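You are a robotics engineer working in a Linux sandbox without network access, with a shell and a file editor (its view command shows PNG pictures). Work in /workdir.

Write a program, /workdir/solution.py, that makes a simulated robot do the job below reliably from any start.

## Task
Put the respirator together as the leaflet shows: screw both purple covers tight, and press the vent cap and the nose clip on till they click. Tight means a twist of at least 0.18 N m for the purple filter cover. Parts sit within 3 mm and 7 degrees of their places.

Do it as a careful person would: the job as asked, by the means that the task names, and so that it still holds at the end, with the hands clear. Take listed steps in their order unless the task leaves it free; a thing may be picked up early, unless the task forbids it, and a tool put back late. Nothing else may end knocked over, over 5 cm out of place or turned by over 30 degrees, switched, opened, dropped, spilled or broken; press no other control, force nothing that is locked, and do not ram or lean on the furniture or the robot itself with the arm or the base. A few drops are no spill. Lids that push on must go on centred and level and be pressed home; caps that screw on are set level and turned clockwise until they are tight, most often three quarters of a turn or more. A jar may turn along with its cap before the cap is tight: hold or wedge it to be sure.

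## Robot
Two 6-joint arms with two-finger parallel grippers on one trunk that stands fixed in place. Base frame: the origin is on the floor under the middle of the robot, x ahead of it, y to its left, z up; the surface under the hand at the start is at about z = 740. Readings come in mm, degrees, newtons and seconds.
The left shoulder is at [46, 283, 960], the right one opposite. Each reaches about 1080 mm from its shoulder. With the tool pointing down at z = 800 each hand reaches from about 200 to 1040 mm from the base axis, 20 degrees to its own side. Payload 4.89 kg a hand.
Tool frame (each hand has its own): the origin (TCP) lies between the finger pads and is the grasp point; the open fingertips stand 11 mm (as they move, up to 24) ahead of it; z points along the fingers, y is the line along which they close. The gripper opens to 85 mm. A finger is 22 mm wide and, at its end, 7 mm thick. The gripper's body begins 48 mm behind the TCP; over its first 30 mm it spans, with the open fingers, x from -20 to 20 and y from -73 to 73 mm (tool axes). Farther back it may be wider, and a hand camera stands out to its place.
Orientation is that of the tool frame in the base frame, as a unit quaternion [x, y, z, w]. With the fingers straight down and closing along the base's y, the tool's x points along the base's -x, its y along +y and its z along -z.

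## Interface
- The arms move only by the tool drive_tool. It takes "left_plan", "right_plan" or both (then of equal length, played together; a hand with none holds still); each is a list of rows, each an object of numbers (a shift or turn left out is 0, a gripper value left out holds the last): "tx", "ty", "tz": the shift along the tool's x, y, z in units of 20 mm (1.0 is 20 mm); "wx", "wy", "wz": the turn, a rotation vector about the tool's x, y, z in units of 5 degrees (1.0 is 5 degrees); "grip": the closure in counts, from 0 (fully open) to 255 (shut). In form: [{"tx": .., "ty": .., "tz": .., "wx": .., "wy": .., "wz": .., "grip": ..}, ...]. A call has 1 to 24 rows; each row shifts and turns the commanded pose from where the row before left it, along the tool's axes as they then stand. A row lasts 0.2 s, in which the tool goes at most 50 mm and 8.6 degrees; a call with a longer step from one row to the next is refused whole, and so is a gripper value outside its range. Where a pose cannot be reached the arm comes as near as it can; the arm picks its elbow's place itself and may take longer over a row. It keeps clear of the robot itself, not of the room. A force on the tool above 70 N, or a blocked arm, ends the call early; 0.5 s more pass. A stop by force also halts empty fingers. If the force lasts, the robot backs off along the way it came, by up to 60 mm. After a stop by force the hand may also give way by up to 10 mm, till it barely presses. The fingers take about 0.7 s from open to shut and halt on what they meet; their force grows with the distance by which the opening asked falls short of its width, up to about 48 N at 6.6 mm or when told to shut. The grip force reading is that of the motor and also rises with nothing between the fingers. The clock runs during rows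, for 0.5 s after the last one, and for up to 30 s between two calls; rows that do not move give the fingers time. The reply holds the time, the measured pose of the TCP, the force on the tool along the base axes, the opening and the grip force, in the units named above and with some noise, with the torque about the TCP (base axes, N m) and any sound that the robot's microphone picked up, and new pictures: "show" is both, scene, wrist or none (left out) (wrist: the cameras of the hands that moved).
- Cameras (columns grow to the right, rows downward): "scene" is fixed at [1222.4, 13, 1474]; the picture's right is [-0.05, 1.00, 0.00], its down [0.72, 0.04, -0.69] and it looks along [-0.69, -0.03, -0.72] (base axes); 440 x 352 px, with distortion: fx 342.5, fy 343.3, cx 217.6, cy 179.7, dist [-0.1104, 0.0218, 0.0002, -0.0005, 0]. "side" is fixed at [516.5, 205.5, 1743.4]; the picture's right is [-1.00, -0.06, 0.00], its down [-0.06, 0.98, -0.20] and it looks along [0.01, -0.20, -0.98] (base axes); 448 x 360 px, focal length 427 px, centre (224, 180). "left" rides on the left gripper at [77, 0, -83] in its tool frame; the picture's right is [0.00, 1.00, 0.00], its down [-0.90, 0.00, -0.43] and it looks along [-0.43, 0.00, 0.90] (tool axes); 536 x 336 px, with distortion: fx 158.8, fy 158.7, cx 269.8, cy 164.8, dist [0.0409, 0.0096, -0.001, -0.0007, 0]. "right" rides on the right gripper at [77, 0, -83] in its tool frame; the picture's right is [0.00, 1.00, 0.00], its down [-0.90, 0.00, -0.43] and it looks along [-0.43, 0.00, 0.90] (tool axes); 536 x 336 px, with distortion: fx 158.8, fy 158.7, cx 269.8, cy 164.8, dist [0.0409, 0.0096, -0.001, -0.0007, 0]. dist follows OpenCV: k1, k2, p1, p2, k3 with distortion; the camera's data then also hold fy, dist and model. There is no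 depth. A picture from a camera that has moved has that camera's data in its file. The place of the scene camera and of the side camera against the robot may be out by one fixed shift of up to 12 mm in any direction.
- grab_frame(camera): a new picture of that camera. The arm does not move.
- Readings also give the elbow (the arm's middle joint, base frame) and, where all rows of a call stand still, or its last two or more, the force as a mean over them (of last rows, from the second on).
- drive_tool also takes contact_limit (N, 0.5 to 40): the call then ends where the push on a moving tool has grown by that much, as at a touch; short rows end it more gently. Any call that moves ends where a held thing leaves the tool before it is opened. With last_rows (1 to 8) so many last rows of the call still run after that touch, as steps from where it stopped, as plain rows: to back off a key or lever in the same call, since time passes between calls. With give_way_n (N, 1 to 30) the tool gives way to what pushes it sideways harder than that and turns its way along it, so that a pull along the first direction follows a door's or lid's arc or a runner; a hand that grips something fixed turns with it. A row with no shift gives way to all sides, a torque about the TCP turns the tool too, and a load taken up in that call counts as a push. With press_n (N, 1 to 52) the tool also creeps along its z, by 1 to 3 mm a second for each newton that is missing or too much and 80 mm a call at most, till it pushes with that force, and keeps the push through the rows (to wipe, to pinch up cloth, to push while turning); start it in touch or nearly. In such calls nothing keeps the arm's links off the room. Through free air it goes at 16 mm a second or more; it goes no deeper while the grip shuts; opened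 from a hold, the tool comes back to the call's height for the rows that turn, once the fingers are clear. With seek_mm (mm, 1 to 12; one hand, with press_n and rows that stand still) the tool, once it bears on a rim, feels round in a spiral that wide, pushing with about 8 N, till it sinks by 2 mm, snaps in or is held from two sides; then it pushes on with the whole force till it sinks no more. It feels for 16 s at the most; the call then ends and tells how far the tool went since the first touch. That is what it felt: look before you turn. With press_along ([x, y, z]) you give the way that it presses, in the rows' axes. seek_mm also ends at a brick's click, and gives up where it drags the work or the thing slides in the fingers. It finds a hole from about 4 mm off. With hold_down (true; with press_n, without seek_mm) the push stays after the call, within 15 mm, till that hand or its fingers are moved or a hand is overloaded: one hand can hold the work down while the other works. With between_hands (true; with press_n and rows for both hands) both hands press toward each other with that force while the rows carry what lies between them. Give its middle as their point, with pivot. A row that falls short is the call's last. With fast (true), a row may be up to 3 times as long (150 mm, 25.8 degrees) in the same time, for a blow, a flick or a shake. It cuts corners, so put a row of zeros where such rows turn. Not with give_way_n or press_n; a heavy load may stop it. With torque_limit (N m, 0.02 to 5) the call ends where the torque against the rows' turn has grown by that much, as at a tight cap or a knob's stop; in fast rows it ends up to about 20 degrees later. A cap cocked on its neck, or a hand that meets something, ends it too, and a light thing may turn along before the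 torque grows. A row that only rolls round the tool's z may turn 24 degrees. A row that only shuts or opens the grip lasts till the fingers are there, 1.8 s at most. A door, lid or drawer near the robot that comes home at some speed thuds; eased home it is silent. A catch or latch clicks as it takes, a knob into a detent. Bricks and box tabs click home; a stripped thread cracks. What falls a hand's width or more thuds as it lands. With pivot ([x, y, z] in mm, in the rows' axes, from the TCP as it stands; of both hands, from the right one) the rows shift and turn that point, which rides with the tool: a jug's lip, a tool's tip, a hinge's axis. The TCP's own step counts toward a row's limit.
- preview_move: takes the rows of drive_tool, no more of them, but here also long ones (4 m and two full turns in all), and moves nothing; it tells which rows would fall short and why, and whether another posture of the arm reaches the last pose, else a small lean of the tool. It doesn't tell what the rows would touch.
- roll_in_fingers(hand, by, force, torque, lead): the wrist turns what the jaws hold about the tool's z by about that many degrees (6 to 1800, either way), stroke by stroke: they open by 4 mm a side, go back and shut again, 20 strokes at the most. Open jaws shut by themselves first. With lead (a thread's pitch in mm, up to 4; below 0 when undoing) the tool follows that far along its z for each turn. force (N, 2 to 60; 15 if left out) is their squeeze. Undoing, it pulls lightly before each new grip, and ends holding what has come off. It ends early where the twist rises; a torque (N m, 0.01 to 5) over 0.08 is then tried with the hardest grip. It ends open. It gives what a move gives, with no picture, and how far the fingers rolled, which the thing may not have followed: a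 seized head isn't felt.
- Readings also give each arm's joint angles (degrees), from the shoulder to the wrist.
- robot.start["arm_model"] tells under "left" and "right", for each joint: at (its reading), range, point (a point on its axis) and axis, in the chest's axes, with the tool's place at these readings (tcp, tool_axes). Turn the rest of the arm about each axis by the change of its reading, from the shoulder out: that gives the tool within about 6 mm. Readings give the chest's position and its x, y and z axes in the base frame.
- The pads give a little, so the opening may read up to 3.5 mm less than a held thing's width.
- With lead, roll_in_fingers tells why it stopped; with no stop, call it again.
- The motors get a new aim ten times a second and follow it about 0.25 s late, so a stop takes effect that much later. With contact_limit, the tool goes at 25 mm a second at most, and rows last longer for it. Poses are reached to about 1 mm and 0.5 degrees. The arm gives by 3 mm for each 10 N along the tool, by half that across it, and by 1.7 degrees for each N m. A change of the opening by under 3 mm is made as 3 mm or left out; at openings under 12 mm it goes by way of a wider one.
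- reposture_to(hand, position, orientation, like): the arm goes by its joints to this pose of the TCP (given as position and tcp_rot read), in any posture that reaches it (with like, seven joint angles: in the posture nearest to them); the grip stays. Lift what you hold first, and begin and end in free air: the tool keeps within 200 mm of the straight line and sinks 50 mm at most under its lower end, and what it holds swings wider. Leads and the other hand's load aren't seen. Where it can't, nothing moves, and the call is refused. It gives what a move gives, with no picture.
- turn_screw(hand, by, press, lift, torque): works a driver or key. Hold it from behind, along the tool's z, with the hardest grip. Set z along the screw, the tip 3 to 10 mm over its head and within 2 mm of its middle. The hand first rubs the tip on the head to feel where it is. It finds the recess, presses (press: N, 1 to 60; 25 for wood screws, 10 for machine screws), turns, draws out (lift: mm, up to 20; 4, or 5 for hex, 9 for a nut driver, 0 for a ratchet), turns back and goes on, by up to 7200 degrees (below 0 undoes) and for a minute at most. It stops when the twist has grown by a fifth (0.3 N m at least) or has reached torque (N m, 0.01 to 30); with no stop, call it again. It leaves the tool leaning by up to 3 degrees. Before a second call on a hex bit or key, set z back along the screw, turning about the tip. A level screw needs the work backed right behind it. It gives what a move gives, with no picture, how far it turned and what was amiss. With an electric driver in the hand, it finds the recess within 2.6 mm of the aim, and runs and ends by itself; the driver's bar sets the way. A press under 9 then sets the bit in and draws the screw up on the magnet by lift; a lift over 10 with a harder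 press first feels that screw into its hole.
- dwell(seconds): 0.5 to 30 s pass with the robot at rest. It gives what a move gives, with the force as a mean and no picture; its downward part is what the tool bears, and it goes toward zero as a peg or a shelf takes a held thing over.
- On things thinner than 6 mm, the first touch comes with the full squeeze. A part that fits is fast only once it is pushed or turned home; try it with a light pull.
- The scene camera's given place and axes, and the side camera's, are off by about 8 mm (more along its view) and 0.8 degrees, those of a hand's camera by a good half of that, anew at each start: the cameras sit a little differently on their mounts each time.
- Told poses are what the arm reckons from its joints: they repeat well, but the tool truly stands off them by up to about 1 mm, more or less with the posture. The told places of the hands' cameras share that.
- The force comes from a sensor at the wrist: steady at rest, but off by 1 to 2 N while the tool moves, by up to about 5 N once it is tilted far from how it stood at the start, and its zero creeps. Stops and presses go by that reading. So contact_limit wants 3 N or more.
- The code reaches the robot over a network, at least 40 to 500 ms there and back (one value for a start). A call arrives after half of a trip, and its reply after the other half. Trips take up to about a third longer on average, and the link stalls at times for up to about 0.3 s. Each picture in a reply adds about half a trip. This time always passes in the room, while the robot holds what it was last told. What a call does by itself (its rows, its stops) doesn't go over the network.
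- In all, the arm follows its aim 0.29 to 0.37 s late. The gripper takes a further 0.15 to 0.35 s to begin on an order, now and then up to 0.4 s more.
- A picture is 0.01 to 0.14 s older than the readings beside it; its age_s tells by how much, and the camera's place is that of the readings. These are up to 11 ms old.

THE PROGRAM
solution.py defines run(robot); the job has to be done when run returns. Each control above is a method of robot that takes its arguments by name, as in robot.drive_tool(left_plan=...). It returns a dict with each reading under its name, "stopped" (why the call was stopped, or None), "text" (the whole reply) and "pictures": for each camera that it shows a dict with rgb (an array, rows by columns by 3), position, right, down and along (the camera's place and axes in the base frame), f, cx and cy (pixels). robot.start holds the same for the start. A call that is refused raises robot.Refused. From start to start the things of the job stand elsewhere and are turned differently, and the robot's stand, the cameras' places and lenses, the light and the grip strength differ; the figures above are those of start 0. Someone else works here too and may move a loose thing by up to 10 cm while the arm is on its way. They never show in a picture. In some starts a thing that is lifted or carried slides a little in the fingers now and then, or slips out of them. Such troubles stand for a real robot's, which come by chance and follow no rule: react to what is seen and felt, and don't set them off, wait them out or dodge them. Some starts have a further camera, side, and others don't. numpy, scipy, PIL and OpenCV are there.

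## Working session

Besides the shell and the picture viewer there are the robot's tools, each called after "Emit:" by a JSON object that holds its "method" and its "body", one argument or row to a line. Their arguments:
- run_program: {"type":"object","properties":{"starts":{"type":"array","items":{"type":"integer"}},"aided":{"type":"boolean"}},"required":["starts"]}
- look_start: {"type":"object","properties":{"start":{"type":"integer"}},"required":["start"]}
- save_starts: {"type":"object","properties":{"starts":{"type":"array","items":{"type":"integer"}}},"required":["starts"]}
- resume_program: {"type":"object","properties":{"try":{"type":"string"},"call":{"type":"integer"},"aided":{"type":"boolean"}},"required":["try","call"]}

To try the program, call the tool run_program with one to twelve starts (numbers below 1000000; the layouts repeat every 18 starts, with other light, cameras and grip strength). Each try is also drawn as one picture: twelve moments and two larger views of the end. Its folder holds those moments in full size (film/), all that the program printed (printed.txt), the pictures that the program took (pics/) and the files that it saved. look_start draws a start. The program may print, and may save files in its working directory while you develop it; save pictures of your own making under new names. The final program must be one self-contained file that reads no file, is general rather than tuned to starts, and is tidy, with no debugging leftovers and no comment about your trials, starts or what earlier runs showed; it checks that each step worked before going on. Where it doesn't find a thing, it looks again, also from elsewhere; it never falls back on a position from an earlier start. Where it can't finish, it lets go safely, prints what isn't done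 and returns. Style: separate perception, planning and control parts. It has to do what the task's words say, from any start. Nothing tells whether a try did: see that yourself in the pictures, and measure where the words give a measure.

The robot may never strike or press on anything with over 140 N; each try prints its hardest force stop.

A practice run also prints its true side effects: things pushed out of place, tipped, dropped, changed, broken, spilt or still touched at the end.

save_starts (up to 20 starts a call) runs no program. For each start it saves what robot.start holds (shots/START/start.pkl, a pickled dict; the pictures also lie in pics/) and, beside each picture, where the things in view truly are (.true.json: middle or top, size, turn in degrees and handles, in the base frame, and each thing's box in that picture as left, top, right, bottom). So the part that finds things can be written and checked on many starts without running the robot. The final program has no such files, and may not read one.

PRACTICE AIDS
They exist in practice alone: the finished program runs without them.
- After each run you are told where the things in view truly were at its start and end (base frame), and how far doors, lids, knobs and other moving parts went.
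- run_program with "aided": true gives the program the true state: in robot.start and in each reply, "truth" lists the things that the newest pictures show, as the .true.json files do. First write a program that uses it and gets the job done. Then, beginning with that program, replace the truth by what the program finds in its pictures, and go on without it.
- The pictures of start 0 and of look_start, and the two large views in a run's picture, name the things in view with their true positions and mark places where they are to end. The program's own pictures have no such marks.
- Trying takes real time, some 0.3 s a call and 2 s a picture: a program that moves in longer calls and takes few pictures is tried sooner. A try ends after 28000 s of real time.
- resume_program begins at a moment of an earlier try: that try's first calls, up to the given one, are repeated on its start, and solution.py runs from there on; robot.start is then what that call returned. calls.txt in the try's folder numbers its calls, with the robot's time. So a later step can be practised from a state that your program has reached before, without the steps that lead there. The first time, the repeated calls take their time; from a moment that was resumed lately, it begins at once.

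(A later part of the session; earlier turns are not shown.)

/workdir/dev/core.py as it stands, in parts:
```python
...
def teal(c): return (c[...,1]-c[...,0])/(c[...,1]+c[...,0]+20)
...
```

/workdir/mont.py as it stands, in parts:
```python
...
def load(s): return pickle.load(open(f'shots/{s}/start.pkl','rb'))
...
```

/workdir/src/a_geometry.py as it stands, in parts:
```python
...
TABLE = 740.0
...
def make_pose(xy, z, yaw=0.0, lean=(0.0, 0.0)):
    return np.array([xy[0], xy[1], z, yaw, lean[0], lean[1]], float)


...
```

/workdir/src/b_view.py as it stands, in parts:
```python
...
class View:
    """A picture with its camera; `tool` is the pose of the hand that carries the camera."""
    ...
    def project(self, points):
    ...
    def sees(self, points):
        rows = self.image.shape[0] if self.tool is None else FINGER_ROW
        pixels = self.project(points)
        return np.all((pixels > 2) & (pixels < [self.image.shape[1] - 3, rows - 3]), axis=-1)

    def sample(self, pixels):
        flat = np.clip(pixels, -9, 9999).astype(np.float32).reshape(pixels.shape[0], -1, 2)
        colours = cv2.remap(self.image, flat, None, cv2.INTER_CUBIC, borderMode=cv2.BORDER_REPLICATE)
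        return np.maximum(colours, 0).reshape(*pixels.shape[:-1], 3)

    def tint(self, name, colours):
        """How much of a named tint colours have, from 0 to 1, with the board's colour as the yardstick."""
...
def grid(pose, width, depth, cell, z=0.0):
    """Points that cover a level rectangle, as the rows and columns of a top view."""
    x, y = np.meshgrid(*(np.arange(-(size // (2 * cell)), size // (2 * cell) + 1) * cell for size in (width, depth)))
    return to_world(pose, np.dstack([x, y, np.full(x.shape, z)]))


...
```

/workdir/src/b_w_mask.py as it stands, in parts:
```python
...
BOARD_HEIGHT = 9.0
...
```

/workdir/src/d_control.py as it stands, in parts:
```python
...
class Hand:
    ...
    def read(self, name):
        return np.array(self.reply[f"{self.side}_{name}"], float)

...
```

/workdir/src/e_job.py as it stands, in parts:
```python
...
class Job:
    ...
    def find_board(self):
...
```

```bash
cd /workdir && cat src/e_job.py && ls runs/051_start5004/pics | head -20 && cat dev/t_find.py
```

```text
# ======================================================================================
# The job
# ======================================================================================

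TRIES = 8
FLUSH = 2.3                                 # a part that is felt higher over its place than this is pushed harder;
PROUD = 3.3                                 # higher than this, it isn't home;
SUNK = 3.5                                  # and where nothing is felt down to this depth, it isn't there
CALIBRATION = ((-155, 250, 0), (-155, 320, 16), (-90, 320, 0), (-90, 250, 12), (0, 250, 0),      # roll, height, slant
               (0, 310, 0), (90, 250, 0), (90, 320, 12), (155, 320, 0), (155, 250, 16))


class Job:
    def __init__(self, robot):
        self.robot = robot
        self.hands = [Hand(robot, side) for side in ("right", "left")]
        self.working = list(self.hands)     # the hands that are not parked
        self.fitter = None                  # the hand that may have left the present part on its seat
        self.scene = Scene(make_pose((700, 0), TABLE + BOARD_HEIGHT))

    # ---- Moving about. ----

    def park(self, hand):
        if hand in self.working:
            hand.move(*plan_route(self.scene, hand.reach, hand.aim, plan_parking(hand.reach)))
            self.working.remove(hand)

    def go(self, hand, goal):
        for other in self.hands:
            if other is not hand:
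                self.park(other)
        self.working = [hand]
        hand.move(*plan_route(self.scene, hand.reach, hand.aim, goal))

    def look_at(self, hand, point, height=255.0, yaw=None, slant=0.0):
        pose = plan_view(self.scene, hand.reach, point, height, hand.aim[3] if yaw is None else yaw, slant)
        if pose is None:
            raise Failed("no view from above is in reach")
        self.go(hand, pose)
        return hand.look()

    def nearest_hands(self, point):
        return sorted(self.hands, key=lambda hand: norm(point[:2] - hand.reach.base[:2]))

    # ---- Finding things. ----

    def find_board(self):
        pictures = self.robot.start["pictures"]
        tools = {hand.side: hand.pose for hand in self.hands}
        board = find_board([View(picture, tool=tools.get(name)) for name, picture in pictures.items()])
        if board is None:
            board = find_board([self.look_at(hand, np.array([x, hand.reach.base[1] / 3]), 450, 180)
                                for hand in self.hands for x in (400, 700)])
        if board is None:
            raise Failed("the board is not in sight")
        self.scene.board = board

    def sweep(self, height=300.0):
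        """Views of the whole board from above, each with the hand that took it."""
        board, views = self.scene.board, []
        for x in (350, 200, 50, -50, -200, -350):
            hand = self.nearest_hands(to_world(board, [np.sign(x) * 300, 0, 0]))[0]
            views.append((hand, self.look_at(hand, to_world(board, [x, 0, 0]), height, board[3] + 180 * (x < 0))))
        return views

    def calibrate(self, hand):
        scene = self.scene
        for _ in range(3):
            yaws = scene.mask[3] + np.arange(0, 180, 5)
            view = self.look_at(hand, scene.mask, 300)
            scene.mask = match_mask(view, scene.mask, 130, yaws, scene.discs)[1]
            ahead = hand.reach.heading(scene.mask) + 180
            views = [self.look_at(hand, scene.mask, height, ahead - roll, slant)
                     for roll, height, slant in CALIBRATION[::1 if hand.roll < 0 else -1]]
            mount, mask, shares = calibrate(views, scene.mask, scene.discs)
            scene.mask = max((turned_to(mask, mask[3] + half) for half in (0, 180)),
                             key=lambda pose: sum(pin_contrast(view, pose) for view in views))
            if np.sort(shares)[1] > 0.25:
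                hand.mount = mount
                return
        raise Failed(f"the {hand.side} camera does not show the mask clearly")

    def take_stock(self):
        scene = self.scene
        self.find_board()
        views = self.sweep()
        scene.mask = max((match_mask(view, make_pose(view.eye, scene.floor), 150, np.arange(0, 180, 15), scene.discs)
                          for _, view in views), key=lambda match: match[0])[1]
        for hand in sorted(self.hands, key=lambda hand: hand not in self.working):
            self.calibrate(hand)
        for hand, view in views:
            view.set_mount(hand.mount)
        views = [view for _, view in views]
        board = find_board(views)
        scene.board = scene.board if board is None else board
        scene.note_parts(views, scene.board, np.add(BOARD, 60), np.inf)
        scene.rails = [part.pose[:3] for part in scene.parts if part.kind.stand]

    def locate_mask(self, hand):
        for height, spin in ((285, 0), (285, 0), (340, 90), (285, 0)):
            view = self.look_at(hand, self.scene.mask, height, hand.aim[3] + spin)
            if self.scene.note_mask(view):
                return view
        raise Failed("the mask is not in sight")

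    def confirm(self, hand, aim, least):
        """Looks for a part where it is thought to lie. Gives it with the view, or else forgets it."""
        def is_it(part):
            return part.kind is aim.kind and norm((part.pose - aim.pose)[:2]) < 30

        for height, spin in ((255, 0), (300, 100)):
            with suppress(Failed):
                view = self.look_at(hand, aim.pose, height, hand.aim[3] + spin)
                self.scene.note_parts([view], aim.pose, (280, 280), 50)
                for part in self.scene.parts:
                    if is_it(part) and part.score > least:
                        return part, view
        self.scene.parts = [part for part in self.scene.parts if not is_it(part)]
        return None

    def locate(self, step):
        """A loose part for this step, seen from above by the hand that is to take it, with the view."""
        def promise(part):
            return part.astray + min(part.score, 0.8) - norm(part.pose[:2] - self.working[0].aim[:2]) / 2e4

        scene = self.scene
        for sweep_height, least in ((None, 0.4), (300, 0.3), (360, 0.2)):
            if sweep_height:
                views = [view for _, view in self.sweep(sweep_height)]
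                scene.note_parts(views, scene.board, np.add(BOARD, 160), np.inf)
            for _ in range(6):
                aim = max((part for part in scene.parts if part.kind is step.kind), key=promise, default=None)
                if aim is None:
                    break
                hand = self.choose_hand(aim, step)
                found = (aim, None) if aim.astray else self.confirm(hand, aim, least)
                if found:
                    return (hand, *found)
        raise Missing(f"no loose {step.kind.name} is in sight")

    def search_mask(self, hand, step):
        """Looks all round the mask for a fallen thin part. Tells whether it is in this step's cup, or else notes it."""
        scene, views = self.scene, [self.locate_mask(hand)]
        for corner in ((70, 70, 0), (70, -70, 0), (-70, -70, 0), (-70, 70, 0)):
            with suppress(Failed):
                views.append(self.look_at(hand, to_world(scene.mask, corner), 285))
        strays = sorted(find_strays(views, step.kind, scene.mask), key=lambda part: part.score)
        clearest = {scene.cup_under(part): part for part in strays}
        if None in clearest and step.xy not in clearest:
            scene.note_stray(clearest[None])
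        return step.xy in clearest

    def choose_hand(self, part, step):
        """The hand that can do most with a part: take it and fit it, or else take it with the least lean."""
        def worth(hand):
            grasp = plan_grasp(self.scene, hand.reach, part, hand.aim[3])
            return -np.inf if grasp is None else self.can_fit(hand, step, grasp.hold) - abs(grasp.hold[4])

        return max(self.nearest_hands(part.pose), key=worth)

    def can_fit(self, hand, step, hold):
        seat = step.seat(self.scene.mask, step.low)
        return not hold[4] and plan_setting(self.scene, hand.reach, step.kind, seat, hold, 180) is not None

    # ---- Handling parts. ----

    def approach(self, hand, part, view):
        """Brings the open hand over a part, measuring it on the way. Gives the grasp."""
        scene, views = self.scene, [view]
        part.pose = measure_part(views, part, scene.floor)
        hand.grip(HANDLING[part.kind].wide)
        for _ in range(4):
            grasp = plan_grasp(scene, hand.reach, part, hand.aim[3])
            if grasp is None:
                raise Failed(f"the {part.kind.name} can't be reached")
            rest = grasp.above - hand.aim
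            if len(views) > 1 and norm(rest[:3]) < 5 and norm(rest[3:]) < 12:
                hand.move(grasp.above)
                return grasp
            self.go(hand, grasp.above)
            views.append(hand.look())
            pose = measure_part(views, part, scene.floor)
            if pose is None:
                break
            part.pose = pose
        raise Failed(f"the {part.kind.name} is not where it was seen")

    def close_on(self, hand, grasp):
        """From above a part, goes down and grips it."""
        kind, tool, opening = grasp.kind, grasp.tool, hand.opening
        way = np.r_[axes(grasp.pose)[:, 2], 0, 0, 0]
        try:
            touched = hand.feel(tool + 6 * way, step=5.0, force=6.0)
            if not touched:
                hand.settle(tool + 6 * way)
                touched = hand.feel(tool - grasp.deeper * way) and (hand.pose - tool) @ way > 2
            if touched:
                raise Failed(f"the fingers met something over the {kind.name}")
            hand.grip(HANDLING[kind].shut)
            if not hand.grips(HANDLING[kind]):
                raise Failed(f"the fingers did not close on the {kind.name}")
        except Failed:
            self.scene.misses.append(tool)
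            hand.release(opening)
            hand.move(grasp.above)
            raise
        x, _, z = relative(grasp.pose, hand.pose)[:3]
        hand.hold = np.r_[x, grasp.hold[1], z, grasp.hold[3:]]

    def pick(self, step):
        """Takes a loose part for this step. Gives the hand, and whether the part lay squarely."""
        hand, part, view = self.locate(step)
        part.score /= 2
        grasp = self.approach(hand, part, view)
        self.close_on(hand, grasp)
        self.scene.parts.remove(part)
        hand.move(grasp.above, step=20.0)
        if not hand.grips(HANDLING[part.kind]):
            self.put_down(hand, Part(part.kind, grasp.pose, part.score), grasp.tool)
            raise Failed(f"the {part.kind.name} is not held well")
        return hand, not (part.astray or grasp.deeper)

    def put_down(self, hand, part, tool):
        """From above a place, lowers the held part till it touches, and leaves it there."""
        way = np.r_[axes(part.pose)[:, 2], 0, 0, 0]
        if not hand.feel(tool + 10 * way, step=5.0, force=6.0):
            hand.feel(tool - 4 * way)
        hand.release(HANDLING[part.kind].wide)
        hand.move(hover(tool, part.pose), step=20.0)
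        self.scene.parts.append(part)

    def lay_down(self, hand, kind):
        """Sets the held part on the board where either hand reaches it well."""
        scene = self.scene
        spot = plan_free_spot(scene, kind, [each.reach for each in self.hands])
        tool = None if spot is None else plan_setting(scene, hand.reach, kind, spot, hand.hold, hand.aim[3], any_yaw=True)
        if tool is None:
            raise Failed(f"there is no free place for the {kind.name}")
        self.go(hand, hover(tool, spot))
        self.put_down(hand, Part(kind, turned_to(spot, tool[3])), tool)

    def fetch(self, step):
        """Gets a part squarely into a hand that can fit it, by way of the board if need be. Gives that hand."""
        hand, square = self.pick(step)
        if not (square and self.can_fit(hand, step, hand.hold)):
            self.lay_down(hand, step.kind)
            hand, _ = self.pick(step)
        return hand

    # ---- Fitting parts. ----

    def aim_at_seat(self, hand, step, hold, height):
        """Brings the hand over a seat. Gives the tool's pose that puts a part with this hold at this height."""
        for _ in range(3):
            self.locate_mask(hand)
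            seat = step.seat(self.scene.mask, height)
            tool = plan_setting(self.scene, hand.reach, step.kind, seat, hold, hand.aim[3])
            if tool is None:
                raise Failed(f"the {step.where} is out of reach")
            self.go(hand, hover(tool, seat))
            if self.scene.mask_stayed(hand.look()):
                return tool
        raise Failed("the mask does not stay where it was seen")

    def set_on(self, hand, step):
        """Lowers the held part onto its seat, and feels for the way in if it is caught above it."""
        tool = self.aim_at_seat(hand, step, hand.hold, step.low)
        hand.clicked = False
        hand.settle(raised(tool, 32 if step.kind is COVER else 20))
        caught = all(hand.feel(tool) and hand.pose[2] - tool[2] > 6.5 for _ in range(3))
        if caught and HANDLING[step.kind].guided and hand.pose[2] - tool[2] < 16:
            hand.press(10, seek_mm=4)
        if hand.pose[2] - tool[2] > 7.5:
            raise Failed(f"the {step.kind.name} does not go down on the {step.where}")
        self.fitter = hand

    def inspect(self, hand, step, proud=0.0):
        """How far off its place this step's part is seen, or None if neither of two views shows it there."""
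        view = self.locate_mask(hand)
        place = step.seat(self.scene.mask, step.foot + proud)
        offset = seat_offset(view, step.kind, place)
        return seat_offset(self.look_at(hand, place, 285), step.kind, place) if offset is None else offset

    def try_seat(self, hand, step):
        """Goes back to a seat after a trouble. If the part is there but yields to a light pull, lays it on the board."""
        hold, thin = plan_hold(step.kind), step.kind.thin
        offset = None if step.kind is RING else self.inspect(hand, step)    # one view can't tell a ring's height
        if thin and offset is None and self.search_mask(hand, step):
            offset = np.zeros(6)
        if offset is None:
            self.fitter = None
            return
        tool = self.aim_at_seat(hand, step, hold, step.foot)
        if thin and not offset.any():       # in its recess it can only be pressed again
            return
        proud = max(self.press_home(hand, step), 0)
        grasp = Grasp(step.kind, turned_to(step.seat(self.scene.mask, step.foot + proud) + offset, tool[3]), hold)
        hand.grip(HANDLING[step.kind].loose)
        hand.move(grasp.above)
        try:
            self.close_on(hand, grasp)
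            fast = hand.feel(raised(grasp.tool, 6), step=0.5, force=3.0)
        except Failed:
            return
        if fast:
            hand.move(grasp.tool)
            hand.clicked = True
        else:
            self.fitter = None
            self.lay_down(hand, step.kind)

    def press_home(self, hand, step):
        """Pushes a part home with the fingertips, and tells how far it then stands proud."""
        handling = HANDLING[step.kind]
        over = turned_to(step.seat(self.scene.mask, step.foot + handling.top + tip_ahead(handling.tamp)), hand.aim[3])
        hand.move(np.r_[hand.aim[:2], raised(over, 20)[2:]], raised(over, 20), step=10.0)
        hand.grip(handling.tamp)
        hand.feel(raised(over, -6))
        proud = hand.pose[2] - over[2]
        for force in handling.forces if proud > -SUNK else ():
            proud = hand.press(force)[0][2] - over[2] if force else proud
            if hand.clicked if handling.clicks else proud < FLUSH:
                break
        hand.move(raised(over, 30), step=10.0)
        return proud

    def make_fast(self, hand, step):
        """Screws or presses the part on the seat home, and checks it by touch, sound and sight."""
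        kind, handling = step.kind, HANDLING[step.kind]
        tight = kind is not COVER or hand.grips(handling) and hand.screw(handling.loose)
        hand.release(handling.loose)
        proud = self.press_home(hand, step)
        offset = self.inspect(hand, step, max(proud, 0))
        if proud < -SUNK or offset is None:
            raise Failed(f"the {kind.name} is not on the {step.where}")
        if offset.any():
            raise Failed(f"the {kind.name} lies off its place")
        if proud > PROUD:
            raise Failed(f"the {kind.name} stands {proud:.0f} mm proud")
        if not tight:
            raise Failed(f"the {kind.name} does not get tight")
        if handling.clicks and not hand.clicked:
            raise Failed(f"the {kind.name} has not clicked")

    def attempt(self, step):
        if self.fitter:
            self.try_seat(self.fitter, step)
        if not self.fitter:
            self.set_on(self.fetch(step), step)
        self.make_fast(self.fitter, step)
        self.fitter = None
        self.scene.note_fitted(step)

    def recover(self, step, trouble):
        """Empties the hands after a trouble; a part that is on its seat stays there."""
        scene = self.scene
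        if isinstance(trouble, Lost) and not self.fitter:
            scene.parts.append(Part(step.kind, make_pose(self.working[0].aim, scene.floor)))
        for hand in self.hands:
            if hand is self.fitter and hand.hold is not None:
                hand.release(HANDLING[step.kind].loose)
            elif hand.hold is not None:
                with suppress(Lost):
                    self.lay_down(hand, step.kind)
        may_be_on_mask = isinstance(trouble, (Lost, Missing)) or any(part.astray for part in scene.parts)
        scene.parts = [part for part in scene.parts if not part.astray]
        if may_be_on_mask and not self.fitter:
            able = (hand for hand in self.working + self.hands if self.can_fit(hand, step, plan_hold(step.kind)))
            self.fitter = next(able, None)

    # ---- The whole job. ----

    def prepare(self):
        for tries_left in reversed(range(3)):
            try:
                return self.take_stock()
            except Failed:
                if not tries_left:
                    raise

    def fit(self, step):
        tries_left = TRIES
        while True:
            try:
                return self.attempt(step)
            except Failed as trouble:
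                self.recover(step, trouble)
                tries_left -= TRIES // 2 if isinstance(trouble, Missing) else 1
                if tries_left <= 0:
                    raise

    def withdraw(self):
        """Sets down whatever is still held, right where the hand is, and takes both hands away."""
        for hand in self.hands:
            with suppress(Failed):
                if hand.hold is not None:
                    hand.feel(np.r_[hand.aim[:2], self.scene.floor + 20, hand.aim[3:]], step=5.0)
                    hand.release(min(hand.opening + 12, 85))
                self.park(hand)

    def run(self):
        steps = list(STEPS)
        try:
            self.prepare()
            while steps:
                self.fit(steps[0])
                steps.pop(0)
        except Failed as trouble:
            left = ", ".join(f"{step.kind.name} ({step.where})" for step in steps)
            print(f"Stopped: {trouble}. Not done: {left}.")
        finally:
            self.withdraw()


def run(robot):
    Job(robot).run()
000_left.json
000_left.png
000_right.json
000_right.png
000_scene.json
000_scene.png
000_side.json
000_side.png
exec(open('dev/load.py').read())
import time
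MO=L('dev/mounts.pkl'); sc={k.name:[] for k in KINDS}
for f in RUNS:
    d=L(f); vs=[mk(d,e,MO[f][e['side']][0]) for e in d['log'] if e['tag']=='survey']; t=time.time(); B=find_board(vs); t1=time.time()
    parts,found=find_parts(vs,B,(820,380)); M=MO[f]['right'][1]; T=tparts(d)
    print(f[-16:-9],(B-tb(d))[[0,1,3]],round(t1-t,1),round(time.time()-t1,1),len(T),end=' ')
    for k,t in T:
        near=[p for p in found if norm(p.pose[:2]-t['centre'][:2])<10]; me=[p for p in near if p.kind is k]; ot=max([p.score for p in near if p.kind is not k]+[0])
        if not me: print('MISS',k.name,to_local(B,t['centre']),end=' '); continue
        sc[k.name].append((me[0].score,me[0].score-ot,norm(me[0].pose[:2]-t['centre'][:2])))
    for p in parts:
        if not any(k is p.kind and norm(p.pose[:2]-t['centre'][:2])<10 for k,t in T) and box_distance(to_local(M,p.pose[:3]),*PLATE)>5: print('FALSE',p.kind.name,round(p.score,2),to_local(B,p.pose[:3])[:2].round(),end=' ')
    print()
for k,v in sc.items(): v=np.array(v); print(k,len(v),'score',np.percentile(v[:,0],[0,10,50]),'margin',np.percentile(v[:,1],[0,10,50]),'err',v[:,2].max().round(1))
```

```bash
cd /workdir && cat src/b_view.py && cat dev/load.py && cat runs/051_start5004/pics/000_scene.json && ls shots | head -50; python3 - <<'E'
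from PIL import Image
ims=[Image.open(f'/workdir/runs/051_start5004/pics/000_{n}.png').convert('RGB') for n in ('scene','side','left','right')]
W=Image.new('RGB',(1080,720))
for im,p in zip(ims,((0,0),(540,0),(0,370),(540,370))): W.paste(im,p)
W.save('/workdir/view/s5004.png')
E
```

```text
# ======================================================================================
# Perception
# ======================================================================================

X, Y, Z, YAW, LEAN_X, LEAN_Y = np.eye(6)    # the ways in which a pose can change
FINGER_ROW = 180                            # below this row a hand's picture may show its own fingers


class View:
    """A picture with its camera; `tool` is the pose of the hand that carries the camera."""

    def __init__(self, picture, mount=np.zeros(6), tool=None):
        self.tool = tool
        self.focal = np.array([picture["f"], picture.get("fy", picture["f"])])
        self.centre = np.array([picture["cx"], picture["cy"]])
        self.distortion = np.array(picture.get("dist", np.zeros(5)), float)
        self.told_eye = np.array(picture["position"], float)
        left, _, right = np.linalg.svd(np.column_stack([picture["right"], picture["down"], picture["along"]]))
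        self.told_frame = left @ right
        self.set_mount(mount)
        self.image = cv2.GaussianBlur(picture["rgb"].astype(np.float32), (0, 0), 0.6)
        self.board = self._board_colour()

    def _board_colour(self):
        colours = self.image[::3, ::3].reshape(-1, 3)
        strength = (colours[:, 1] - colours[:, 0] - abs(colours[:, 2] - colours[:, 1])) / level(colours)
        teal = colours[strength > max(0.6 * np.percentile(strength, 97), 0.08)]
        return np.median(teal, axis=0) if len(teal) > 50 else np.array([100.0, 150.0, 150.0])

    def set_mount(self, mount):
        self.eye = self.told_eye + self.told_frame @ mount[:3]
        self.frame = self.told_frame @ turn(mount[3:])

    def project(self, points):
        local = (np.asarray(points, float) - self.eye) @ self.frame
        depth = np.maximum(local[..., 2], 1e-3)
        x, y = local[..., 0] / depth, local[..., 1] / depth
        k1, k2, p1, p2, k3 = self.distortion
        r2 = np.minimum(x * x + y * y, 5)
        gain = 1 + r2 * (k1 + r2 * (k2 + r2 * k3))
        return np.stack([x * gain + 2 * p1 * x * y + p2 * (r2 + 2 * x * x),
                         y * gain + p1 * (r2 + 2 * y * y) + 2 * p2 * x * y], -1) * self.focal + self.centre

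    def sees(self, points):
        rows = self.image.shape[0] if self.tool is None else FINGER_ROW
        pixels = self.project(points)
        return np.all((pixels > 2) & (pixels < [self.image.shape[1] - 3, rows - 3]), axis=-1)

    def sample(self, pixels):
        flat = np.clip(pixels, -9, 9999).astype(np.float32).reshape(pixels.shape[0], -1, 2)
        colours = cv2.remap(self.image, flat, None, cv2.INTER_CUBIC, borderMode=cv2.BORDER_REPLICATE)
        return np.maximum(colours, 0).reshape(*pixels.shape[:-1], 3)

    def tint(self, name, colours):
        """How much of a named tint colours have, from 0 to 1, with the board's colour as the yardstick."""
        (r, g, b), (r0, g0, b0) = (np.moveaxis(c / level(c)[..., None], -1, 0) for c in (colours, self.board))
        b = b + g0 - b0
        teal = (g - r) / (g0 - r0)
        values = {
            "teal": lambda: np.minimum(2.5 * teal - 0.75, 2 - 10 * abs(b - g)),
            "plain": lambda: np.minimum(1.75 - 2.5 * teal, 2 - 6 * np.maximum(r - g, abs(b - g))),
            "blue": lambda: np.minimum(np.maximum((b - g - 0.07) / 0.08, (colours[..., 2] - 243) / 8),
                                       (g - r - 0.08) / 0.1),
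            "warm": lambda: np.minimum((r - b - 0.05) / 0.1, (g - b - 0.03) / 0.06),
            "purple": lambda: np.minimum((r - g + 0.04) / 0.1, (b - g - 0.1) / 0.15),
        }
        return np.clip(values[name](), 0, 1).astype(np.float32)

    def brightness(self, colours):
        """Against the board's, as a logarithm."""
        return np.log(level(colours) / level(self.board)).astype(np.float32)


def level(colours):
    return colours.mean(-1) + 15


def grid(pose, width, depth, cell, z=0.0):
    """Points that cover a level rectangle, as the rows and columns of a top view."""
    x, y = np.meshgrid(*(np.arange(-(size // (2 * cell)), size // (2 * cell) + 1) * cell for size in (width, depth)))
    return to_world(pose, np.dstack([x, y, np.full(x.shape, z)]))


def mean_over(image, shape):
    """At each place of a top view, the mean over a shape that is centred there."""
    return cv2.filter2D(image, -1, shape.astype(np.float32) / max(shape.sum(), 1), borderType=cv2.BORDER_REPLICATE)


def box_distance(points, width, depth, radius=0.0):
    """Signed distance from a rectangle with round corners."""
    excess = np.abs(points[..., :2]) - [width / 2 - radius, depth / 2 - radius]
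    return norm(np.maximum(excess, 0)) + np.minimum(excess.max(-1), 0) - radius


class Edges:
    """The edges that a view shows near an outline, which is given as points and normals in a thing's own frame.

    `judge` rates the colours on the inner and outer side of an edge; `reach` is how many pixels off it may lie.
    """

    def __init__(self, view, pose, points, normals, judge, reach, usable):
        self.view, self.points = view, points
        pixels, ahead, outside = (view.project(to_world(pose, points + 0.1 * shift))
                                  for shift in (0, np.cross(UP, normals), normals))
        self.across = unit(ahead - pixels)[:, ::-1] * [1, -1]
        self.across *= np.sign(((outside - pixels) * self.across).sum(1))[:, None]
        steps = np.arange(-reach - 3, reach + 3.01, 0.5)
        profile = view.sample(pixels[:, None] + steps[:, None] * self.across[:, None])
        inner, outer, steps = profile[:, :-8], profile[:, 8:], steps[4:-4]
        slope = np.abs(((profile[:, 3:-5] - profile[:, 5:-3]) * unit(inner - outer)).sum(2))
        fitting = np.clip(judge(inner, outer), 0, 1)
        peak = np.zeros(slope.shape, bool)
        peak[:, 1:-1] = (slope[:, 1:-1] >= slope[:, :-2]) & (slope[:, 1:-1] > slope[:, 2:]) & (slope[:, 1:-1] > 2)
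        score = peak * np.sqrt(slope) * fitting * np.exp(-0.5 * (steps / reach) ** 2)
        row, best = np.arange(len(pixels)), np.clip(score.argmax(1), 1, len(steps) - 2)
        before, top, after = (slope[row, best + k] for k in (-1, 0, 1))
        shift = steps[best] + np.clip(0.25 * (before - after) / np.minimum(before - 2 * top + after, -1e-6), -0.5, 0.5)
        self.pixels = pixels + shift[:, None] * self.across
        self.weight = fitting[row, best] * (score[row, best] > 0) * np.minimum(1, top / 8) * usable

    def offsets(self, pose):
        return ((self.view.project(to_world(pose, self.points)) - self.pixels) * self.across).sum(1)

    def misfit(self, pose):
        return (self.offsets(pose) * self.weight)[self.weight > 0]

    def share(self, pose):
        """Part of the outline that lies on an edge."""
        return np.mean((self.weight > 0.2) & (np.abs(self.offsets(pose)) < 0.7))


def fit_outline(views, pose, find, free, reaches=(3.0, 2.0, 1.5)):
    """Moves a pose along the rows of `free` till the edges that `find` gives fit. Also tells each view's share."""
    for reach in reaches:
        edges = [find(view, pose, reach) for view in views]

        def residuals(change):
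            return np.concatenate([edge.misfit(pose + change @ free) for edge in edges] + [0.01 * change])

        pose = pose + least_squares(residuals, np.zeros(len(free)), loss="cauchy", f_scale=0.2 * reach).x @ free
    return pose, np.array([edge.share(pose) for edge in edges])


def hidden(eye, points, discs, margin=0.0):
    """Whether level discs (x, y, z, radius) stand between the eye and these points."""
    behind = np.zeros(points.shape[:-1], bool)
    for x, y, z, radius in discs:
        share = ((z - points[..., 2]) / (eye[2] - points[..., 2]))[..., None]
        behind |= (norm((points + share * (eye - points))[..., :2] - (x, y)) < radius + margin) & (share[..., 0] > 0)
    return behind

import sys; sys.path.insert(0,'/workdir/dev'); sys.path.insert(0,'/workdir')
from dv import *
import os
for f in sorted(glob.glob('/workdir/src/[abc]*.py')): exec(compile(open(f).read(),f,'exec'))
RUNS=sorted(glob.glob('/workdir/runs/01[45]_start*/data.pkl'))
def tb(d):
    b=[t for t in d['truth'] if 'board' in t['name']][0]; return make_pose(b['centre'],749,b['yaw'])
def tm(d):
    b=[t for t in d['truth'] if 'mask' in t['name']][0]; return make_pose(b['centre'],749,b['yaw'])
def mk(d,e,mount=np.zeros(6)): return View(e['pic'],mount,e['pose']).balance(grid(tb(d),740,310,8).reshape(-1,3))
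def mk(d,e,mount=np.zeros(6)): return View(e['pic'],mount,e['pose'])
NAME={'blue':VALVE,'orange':RING,'yellow':CLIP,'silver':CAP,'grey':CARTRIDGE,'white':DISC,'purple':COVER}
def tparts(d): return [(NAME[t['name'].split()[0]],t) for t in d['truth'] if t['name'].split()[0] in NAME and t['name'].endswith(NAME[t['name'].split()[0]].name)]
np.set_printoptions(suppress=True,linewidth=220,precision=2)
def vw(e): return View(e['pic'],e['mount'],e['pose'])
def tl(e): return tparts(dict(truth=e['truth']))
def draw(v,k,p,half=50,n=300,reach=2.0):
    c=v.project(to_world(p,[0,0,k.height/2])); s=n/(2*half); g=c+(np.dstack(np.meshgrid(np.arange(n),np.arange(n)))-n/2)/s
    im=np.ascontiguousarray(gam(v.sample(g),.6)); e=part_edges(v,p,reach,k); f=lambda a:tuple(((a-c)*s+n/2).round().astype(int).tolist())
    for a,w in zip(e.pixels,e.weight):
        if w>.2: cv2.circle(im,f(a),1,(255,0,0),-1)
    for a in v.project(to_world(p,e.points)): cv2.circle(im,f(a),1,(255,255,0),-1)
    return im
{"position": [718.9, 583.0, 1475.6], "right": [-0.9957, 0.0928, 0.0], "down": [0.0654, 0.7015, -0.7097], "along": [-0.0658, -0.7066, -0.7045], "f": 375.2, "cx": 217.6, "cy": 179.7, "fy": 376.1, "dist": [-0.1104, 0.0218, 0.0002, -0.0005, 0], "model": "radial", "age_s": 0.056}0
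1
10
11
12
13
14
15
16
17
2
3
4
5
6
7
8
9
```

View /workdir/view/s5004.png

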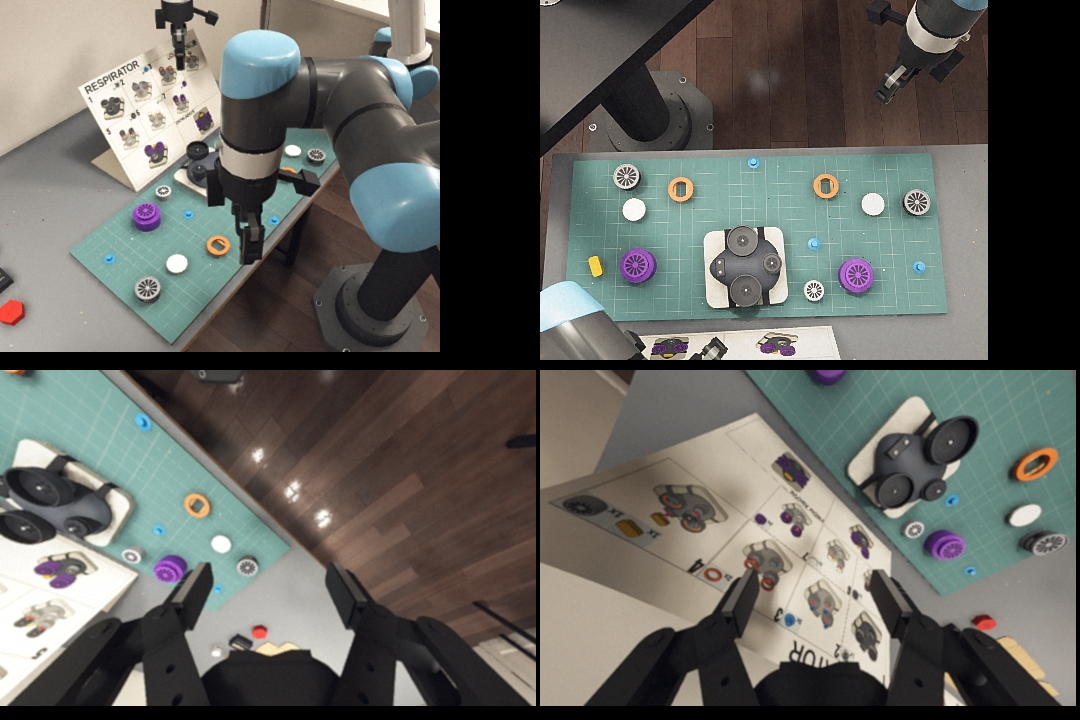

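```bash
cd /workdir && cat dev/dv.py | head -40; cat > dev/t_board.py <<'E'
exec(open('dev/load.py').read())
import json
from PIL import Image
def load_start(folder):
    vs={}
    for n in ('scene','side','left','right'):
        f=f'{folder}/000_{n}.json'
        if not os.path.exists(f): continue
        p=json.load(open(f)); p['rgb']=np.array(Image.open(f[:-4]+'png').convert('RGB'))
        vs[n]=View(p,tool=(np.zeros(6) if n in('left','right') else None))
    return vs
if __name__=='__main__':
    vs=load_start('runs/051_start5004/pics')
    points = grid(make_pose((650, 0), TABLE + BOARD_HEIGHT), 1500, 1700, 8.)
    ims=[]
    for n,v in vs.items():
        s=v.sees(points); c=v.sample(v.project(points)); t=v.tint('teal',c)*s
        print(n,v.board)
        ims.append(np.vstack([(c*s[...,None]).clip(0,255).astype(np.uint8),np.dstack([t*255,t*255,t*255+(~s)*80]).astype(np.uint8)]))
    Image.fromarray(np.hstack(ims)).resize((187*4*3//2,213*2*3//2)).save('view/teal.png')
    print(find_board(list(vs.values())))
E
python3 dev/t_board.py
```

```text
import pickle, glob, numpy as np, cv2
def L(f): return pickle.load(open(f,'rb'))
def gam(im,g=0.7): return (255*(np.clip(im,0,255)/255.)**g).astype(np.uint8)
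def up(im,k): return cv2.resize(im,None,fx=k,fy=k,interpolation=cv2.INTER_CUBIC)
def sheet(ims,cols,name='view/a.png',labels=None):
    ims=[np.ascontiguousarray(np.clip(i,0,255).astype(np.uint8)[...,::-1]) for i in ims]
    for i,l in zip(ims,labels or []): cv2.putText(i,str(l),(2,12),0,0.42,(0,0,255),1,cv2.LINE_AA)
    while len(ims)%cols: ims.append(ims[0]*0)
    cv2.imwrite(name,np.vstack([np.hstack(ims[i:i+cols]) for i in range(0,len(ims),cols)]))
scene [118.93 158.4  157.98]
side [125.55 162.   154.06]
left [139.74 181.48 174.29]
right [ 98.15 131.5  123.86]
[ 410.  -848.   749.   268.5    0.     0. ]
```

View /workdir/view/teal.png

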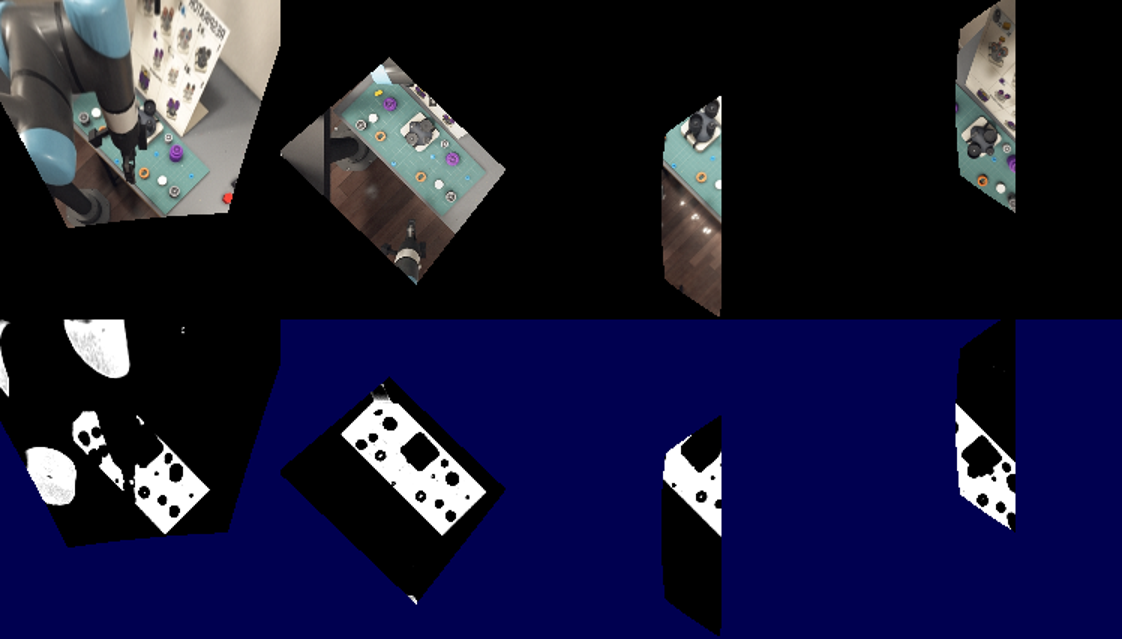

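Emit:
{"method": "save_starts", "body": {
  "starts": [700000,700001,700002,700003,700004,700005,700006,700007,700008,700009,700010,700011,700012,700013,700014,700015,700016,700017,700018,700019]
}}

```text
shots/700000: start.pkl, pics/000_scene.true.json, pics/000_right.true.json, pics/000_left.true.json, pics/000_side.true.json
shots/700001: start.pkl, pics/000_scene.true.json, pics/000_right.true.json, pics/000_left.true.json, pics/000_side.true.json
shots/700002: start.pkl, pics/000_scene.true.json, pics/000_right.true.json, pics/000_left.true.json, pics/000_side.true.json
shots/700003: start.pkl, pics/000_scene.true.json, pics/000_right.true.json, pics/000_left.true.json, pics/000_side.true.json
shots/700004: start.pkl, pics/000_scene.true.json, pics/000_right.true.json, pics/000_left.true.json, pics/000_side.true.json
shots/700005: start.pkl, pics/000_scene.true.json, pics/000_right.true.json, pics/000_left.true.json, pics/000_side.true.json
shots/700006: start.pkl, pics/000_scene.true.json, pics/000_right.true.json, pics/000_left.true.json, pics/000_side.true.json
shots/700007: start.pkl, pics/000_scene.true.json, pics/000_right.true.json, pics/000_left.true.json, pics/000_side.true.json
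shots/700008: start.pkl, pics/000_scene.true.json, pics/000_right.true.json, pics/000_left.true.json, pics/000_side.true.json
shots/700009: start.pkl, pics/000_scene.true.json, pics/000_right.true.json, pics/000_left.true.json, pics/000_side.true.json
shots/700010: start.pkl, pics/000_scene.true.json, pics/000_right.true.json, pics/000_left.true.json, pics/000_side.true.json
shots/700011: start.pkl, pics/000_scene.true.json, pics/000_right.true.json, pics/000_left.true.json, pics/000_side.true.json
shots/700012: start.pkl, pics/000_scene.true.json, pics/000_right.true.json, pics/000_left.true.json, pics/000_side.true.json
shots/700013: start.pkl, pics/000_scene.true.json, pics/000_right.true.json, pics/000_left.true.json, pics/000_side.true.json
shots/700014: start.pkl, pics/000_scene.true.json, pics/000_right.true.json, pics/000_left.true.json, pics/000_side.true.json
shots/700015: start.pkl, pics/000_scene.true.json, pics/000_right.true.json, pics/000_left.true.json, pics/000_side.true.json
shots/700016: start.pkl, pics/000_scene.true.json, pics/000_right.true.json, pics/000_left.true.json, pics/000_side.true.json
shots/700017: start.pkl, pics/000_scene.true.json, pics/000_right.true.json, pics/000_left.true.json, pics/000_side.true.json
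shots/700018: start.pkl, pics/000_scene.true.json, pics/000_right.true.json, pics/000_left.true.json, pics/000_side.true.json
shots/700019: start.pkl, pics/000_scene.true.json, pics/000_right.true.json, pics/000_left.true.json, pics/000_side.true.json
```

```bash
cd /workdir && ls shots/700000 shots/700000/pics; cat src/c_planning.py | sed -n 1,216p
```

```text
shots/700000:
pics
start.pkl

shots/700000/pics:
000_left.json
000_left.png
000_left.true.json
000_right.json
000_right.png
000_right.true.json
000_scene.json
000_scene.png
000_scene.true.json
000_side.json
000_side.png
000_side.true.json


# ======================================================================================
# Planning
# ======================================================================================

TRAVEL = 170.0                              # height of a travelling TCP over the board
HOVER = 50.0                                # length of the straight way to and from a grasp or a seat
SPARE = 8.0                                 # reach that an arm is to keep in hand
UNDER = 6.0                                 # how much deeper the fingers feel their way at a propped part


@dataclass(frozen=True)
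class Handling:
    """How a kind of part is handled. Heights count from its foot."""
    wide: float                             # openings of the fingers: on the way down to the part,
    shut: float                             # as asked for to grip it,
    holding: float                          # as read while it is held,
    loose: float                            # to let go of it on the mask,
    tamp: float                             # and to press it home with the fingertips
    tips: float                             # height of the fingertips while it is held
    top: float                              # and while it is pressed home
    forces: tuple                           # pushes to try on it, in this order
    aside: float = 0.0                      # how far off its middle it is gripped
    dip: float = 0.0                        # how much deeper it is gripped while it lies on its rails
    guided: bool = True                     # its seat has a post or a rim to feel for
    clicks: bool = False


HANDLING = {
    VALVE: Handling(19.0, 9.0, 12.0, 20.0, 0.0, 2.2, 10.0, (0, 6, 12)),
    RING: Handling(26.0, 8.0, 12.0, 22.0, 27.0, 0.8, 4.3, (6, 12), aside=19.2, guided=False),
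    CLIP: Handling(34.0, 16.0, 20.0, 29.0, 0.0, 1.8, 11.3, (20, 35, 45, 52, 52), clicks=True),
    CAP: Handling(54.0, 35.5, 38.6, 48.0, 0.0, 6.0, 20.3, (20, 35, 45, 52, 52), clicks=True),
    CARTRIDGE: Handling(68.0, 48.5, 51.7, 61.0, 0.0, 11.0, 22.5, (20, 35, 50)),
    DISC: Handling(60.0, 43.0, 45.8, 55.0, 15.0, 0.8, 5.0, (0, 5), dip=5.0, guided=False),
    COVER: Handling(82.0, 61.0, 65.6, 76.0, 0.0, 12.0, 40.2, (5,), guided=False),
}


@dataclass(frozen=True)
class Step:
    """A part's place on the mask. Its foot is lowered to the height `low` at most, and is home at `foot`."""
    kind: Kind
    where: str
    xy: tuple
    low: float
    foot: float

    def seat(self, mask, height):
        return compose(mask, make_pose(self.xy, height))


@dataclass(frozen=True)
class Grasp:
    """A way to take a part that lies at `pose`; `hold` is the tool's pose in that frame."""
    kind: Kind
    pose: np.ndarray
    hold: np.ndarray
    deeper: float = 0.0

    @property
    def tool(self):
        return compose(self.pose, self.hold)

    @property
    def above(self):
        return hover(self.tool, self.pose)


def in_cups(kind, low, foot):
    return [Step(kind, f"{name} cup", cup, low, foot) for name, cup in zip(("first", "second"), CUPS)]


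STEPS = (in_cups(VALVE, 64.0, 68.0) + [Step(VALVE, "vent", VENT, 66.0, 70.0)] + in_cups(RING, RIM, 68.0)
         + [Step(CLIP, "nose", NOSE, 59.0, 62.0), Step(CAP, "vent", VENT, 61.0, 64.0)]
         + in_cups(CARTRIDGE, 72.5, 73.0) + in_cups(DISC, 99.5, 97.0) + in_cups(COVER, 76.0, 74.0))


def hand_hull(opening):
    """Points on the outside of a gripper, its camera and the wrist, in the tool frame."""
    points = [(x, y, z) for x, y, z in np.array([[20, 73, -48], [45, 60, -80]])]
    for back in (0, 7, 14, 24, 34, 44, 54):
        thick, half = 7 + 0.65 * np.clip(back - 14, 0, 40), 11 + 0.4 * max(back - 25, 0)
        points += [(half, opening / 2 + y, tip_ahead(opening) - back) for y in (0, thick)]
    points = np.vstack([np.array(points) * [x, y, 1] for x in np.linspace(-1, 1, 7) for y in (-1, 1)])
    camera = [CAMERA + [x, y, 15] for x in (-25, 0, 25) for y in (-45, -15, 15, 45)]
    return np.vstack([points, camera, circle(150, -250, 16)[0]])


def clearance(scene, tool, opening, skip=None):
    """Room between a hand and the mask, the loose parts, and the leaflet that slopes up behind the board."""
    points = hand_hull(opening) @ tool_axes(tool).T + tool[:3]
    on_board = to_local(scene.board, points)
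    room = [np.maximum((BOARD[1] / 2 + 7 - on_board[:, 1]) * 0.82 + on_board[:, 2] * 0.57, on_board[:, 2] - 270)]
    if scene.mask is not None:
        local = to_local(scene.mask, points)
        room.append(np.maximum(box_distance(local, *PLATE), local[:, 2] - PLATE_HEIGHT))
        room += [np.maximum(norm(local[:, :2] - (x, y)) - radius, local[:, 2] - z) for x, y, z, radius in scene.discs]
    for part in scene.parts:
        if part is not skip:
            local = to_local(part.pose, points)
            room.append(np.maximum(part.kind.distance(local), local[:, 2] - part.kind.height))
    return np.min(room)


def plan_view(scene, reach, point, height, yaw, slant=0.0):
    """A pose that puts the camera straight over a point, with about this yaw, or None."""
    options = []
    for option in reach.yaws(point, yaw, 15):
        for lean in range(0, 36, 4):
            pose = make_pose((0, 0), 0, option, lean * bearing(reach.heading(point)) + slant * bearing(option))
            pitch = pose[4:] @ bearing(option)
            ahead = height * np.tan(np.radians(min(2, 14 - pitch))) * bearing(option)   # keeps it clear of the fingers
            pose[:3] = np.r_[point[:2] + ahead, scene.floor + height] - tool_axes(pose) @ CAMERA
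            if reach.slack(pose) > SPARE and pitch > -3:
                options.append((abs(wrap(option - yaw)) / 30 + lean / 6, pose))
                break
    options.sort(key=lambda option: option[0])
    return next((pose for _, pose in options if clearance(scene, pose, 85) > 25), None)


def hover(tool, part):
    """Where a hand waits over a part or a seat."""
    return tool + np.r_[HOVER * axes(part)[:, 2], 0, 0, 0]


def workable(reach, tool, part):
    return min(reach.slack(tool), reach.slack(hover(tool, part))) > SPARE


def plan_hold(kind, lean=0.0, on_rails=False):
    """The tool's pose in the frame of a part, when it leans about the line along which the fingers close."""
    handling = HANDLING[kind]
    tips = handling.tips - handling.dip * on_rails + 11 * np.sin(np.radians(abs(lean)))
    hold = make_pose((0, handling.aside), tips, 0, (lean, 0))
    return hold + np.r_[axes(hold)[:, 2] * tip_ahead(handling.holding), 0, 0, 0]


def ways_to_grip(scene, reach, part):
    """A part's pose, turned to each yaw at which it may be gripped."""
    kind, pose = part.kind, part.pose
    if kind.length:
        return [turned_to(pose, yaw) for yaw in reach.yaws(pose, pose[3], 180)]
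    if not pose[4:].any() or pose[2] > scene.floor + PLATE_HEIGHT:
        return [turned_to(pose, yaw) for yaw in reach.yaws(pose, scene.board[3], 10)]
    uphill = np.degrees(np.arctan2(pose[5], pose[4]))
    ways = [turned_to(pose, yaw) for yaw in reach.yaws(pose, uphill, 180)]      # across its slope, to clear the board
    if kind.bore:                           # a ring's high side can be gripped as if the ring leaned less
        wall = np.array([0, HANDLING[kind].aside, kind.face / 2])
        for yaw in reach.yaws(pose, uphill - 90, 20)[[-1, 0, 1]]:
            place = to_world(turned_to(pose, yaw), wall)
            ways += [compose(make_pose(place, place[2], yaw, share * pose[4:]), make_pose(-wall, -wall[2]))
                     for share in (0, 0.3, 0.6)]
    return ways


def plan_grasp(scene, reach, part, yaw):
    """A grasp with much room, little lean and about this yaw, unlike those tried before; or None."""
    kind, best, found = part.kind, -np.inf, None
    for pose in ways_to_grip(scene, reach, part):
        outward = np.sign(bearing(pose[3]) @ bearing(reach.heading(pose)))
        for lean in range(-40 if part.astray else 0, 41, 4):
            grasp = Grasp(kind, pose, plan_hold(kind, lean * outward, scene.on_rails(part)), UNDER * scene.propped(part))
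            tool = grasp.tool
            if workable(reach, tool, pose):
                room = min(clearance(scene, tool, HANDLING[kind].wide, part), 8)
                worth = room + 3 * min(room - 1, 0) - abs(lean) / 2 - 4 * (lean != 0) - abs(pose[3] - yaw) / 180
                worth -= 5 * sum(norm(wrap(tool - miss)) < 15 for miss in scene.misses)
                if worth > best and room > -3:
                    best, found = worth, grasp
                if not part.astray:         # on the open board the tool leans only as far as the reach asks
                    break
    return found


def plan_setting(scene, reach, kind, place, hold, yaw, any_yaw=False):
    """The tool's pose that brings a held part to a place, with much room and about this yaw, or None."""
    options = []
    for option in reach.yaws(place, place[3], 180 if kind.length and not any_yaw else 15):
        tool = compose(turned_to(place, option), hold)
        if workable(reach, tool, place):
            options.append((min(clearance(scene, tool, HANDLING[kind].loose), 5) - abs(option - yaw) / 180, tool))
    return max(options, key=lambda option: option[0])[1] if options else None


def plan_free_spot(scene, kind, reaches):
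    """A place on the board with much room around it, that all these arms reach with ease, or None."""
    points = grid(scene.board, *BOARD, 10.0).reshape(-1, 3)
    room = [-box_distance(to_local(scene.board, points), *BOARD), box_distance(to_local(scene.mask, points), *PLATE) - 25]
    room += [norm((points - part.pose[:3])[:, :2]) - part.kind.radius for part in scene.parts]
    room += [norm(points - rail) - 28 for rail in scene.rails]
    room = np.min(room, axis=0)
    for index in np.argsort(-room):
        above = make_pose(points[index], scene.floor + TRAVEL)
        if all(reach.slack(turned_to(above, reach.heading(above) + 180)) > 3 * SPARE for reach in reaches):
            return make_pose(above, scene.floor) if room[index] > kind.radius + 5 else None
    return None


def plan_route(scene, reach, start, goal):
    """Poses that lead up, across and down; the high ones are drawn in as far as the arm needs."""
    def high(pose):
        pose = raised(pose, max(scene.floor + TRAVEL - pose[2], 0))
        inward = np.r_[-bearing(reach.heading(pose)), 0, 0, 0, 0]
        return next((pose + inward * k for k in range(0, 120, 5) if reach.slack(pose + inward * k) > SPARE), pose)

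    if norm((goal - start)[:3]) < 20 and norm((goal - start)[3:]) < 15:
        return [goal]
    return [high(start), high(goal), goal]


def plan_parking(reach):
    """A pose beside the shoulder, out of the other arm's way."""
    return make_pose(reach.base[:2] + [360, 60 * np.sign(reach.base[1])], TABLE + 340, 180)
```

Emit:
{"method": "save_starts", "body": {
  "starts": [700020,700021,700022,700023,700024,700025,700026,700027,700028,700029,700030,700031,700032,700033,700034,700035,700036,700037,700038,700039]
}}

```text
shots/700020: start.pkl, pics/000_scene.true.json, pics/000_right.true.json, pics/000_left.true.json, pics/000_side.true.json
shots/700021: start.pkl, pics/000_scene.true.json, pics/000_right.true.json, pics/000_left.true.json, pics/000_side.true.json
shots/700022: start.pkl, pics/000_scene.true.json, pics/000_right.true.json, pics/000_left.true.json, pics/000_side.true.json
shots/700023: start.pkl, pics/000_scene.true.json, pics/000_right.true.json, pics/000_left.true.json, pics/000_side.true.json
shots/700024: start.pkl, pics/000_scene.true.json, pics/000_right.true.json, pics/000_left.true.json, pics/000_side.true.json
shots/700025: start.pkl, pics/000_scene.true.json, pics/000_right.true.json, pics/000_left.true.json, pics/000_side.true.json
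shots/700026: start.pkl, pics/000_scene.true.json, pics/000_right.true.json, pics/000_left.true.json, pics/000_side.true.json
shots/700027: start.pkl, pics/000_scene.true.json, pics/000_right.true.json, pics/000_left.true.json, pics/000_side.true.json
shots/700028: start.pkl, pics/000_scene.true.json, pics/000_right.true.json, pics/000_left.true.json, pics/000_side.true.json
shots/700029: start.pkl, pics/000_scene.true.json, pics/000_right.true.json, pics/000_left.true.json, pics/000_side.true.json
shots/700030: start.pkl, pics/000_scene.true.json, pics/000_right.true.json, pics/000_left.true.json, pics/000_side.true.json
shots/700031: start.pkl, pics/000_scene.true.json, pics/000_right.true.json, pics/000_left.true.json, pics/000_side.true.json
shots/700032: start.pkl, pics/000_scene.true.json, pics/000_right.true.json, pics/000_left.true.json, pics/000_side.true.json
shots/700033: start.pkl, pics/000_scene.true.json, pics/000_right.true.json, pics/000_left.true.json, pics/000_side.true.json
shots/700034: start.pkl, pics/000_scene.true.json, pics/000_right.true.json, pics/000_left.true.json, pics/000_side.true.json
shots/700035: start.pkl, pics/000_scene.true.json, pics/000_right.true.json, pics/000_left.true.json, pics/000_side.true.json
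shots/700036: start.pkl, pics/000_scene.true.json, pics/000_right.true.json, pics/000_left.true.json, pics/000_side.true.json
shots/700037: start.pkl, pics/000_scene.true.json, pics/000_right.true.json, pics/000_left.true.json, pics/000_side.true.json
shots/700038: start.pkl, pics/000_scene.true.json, pics/000_right.true.json, pics/000_left.true.json, pics/000_side.true.json
shots/700039: start.pkl, pics/000_scene.true.json, pics/000_right.true.json, pics/000_left.true.json, pics/000_side.true.json
```

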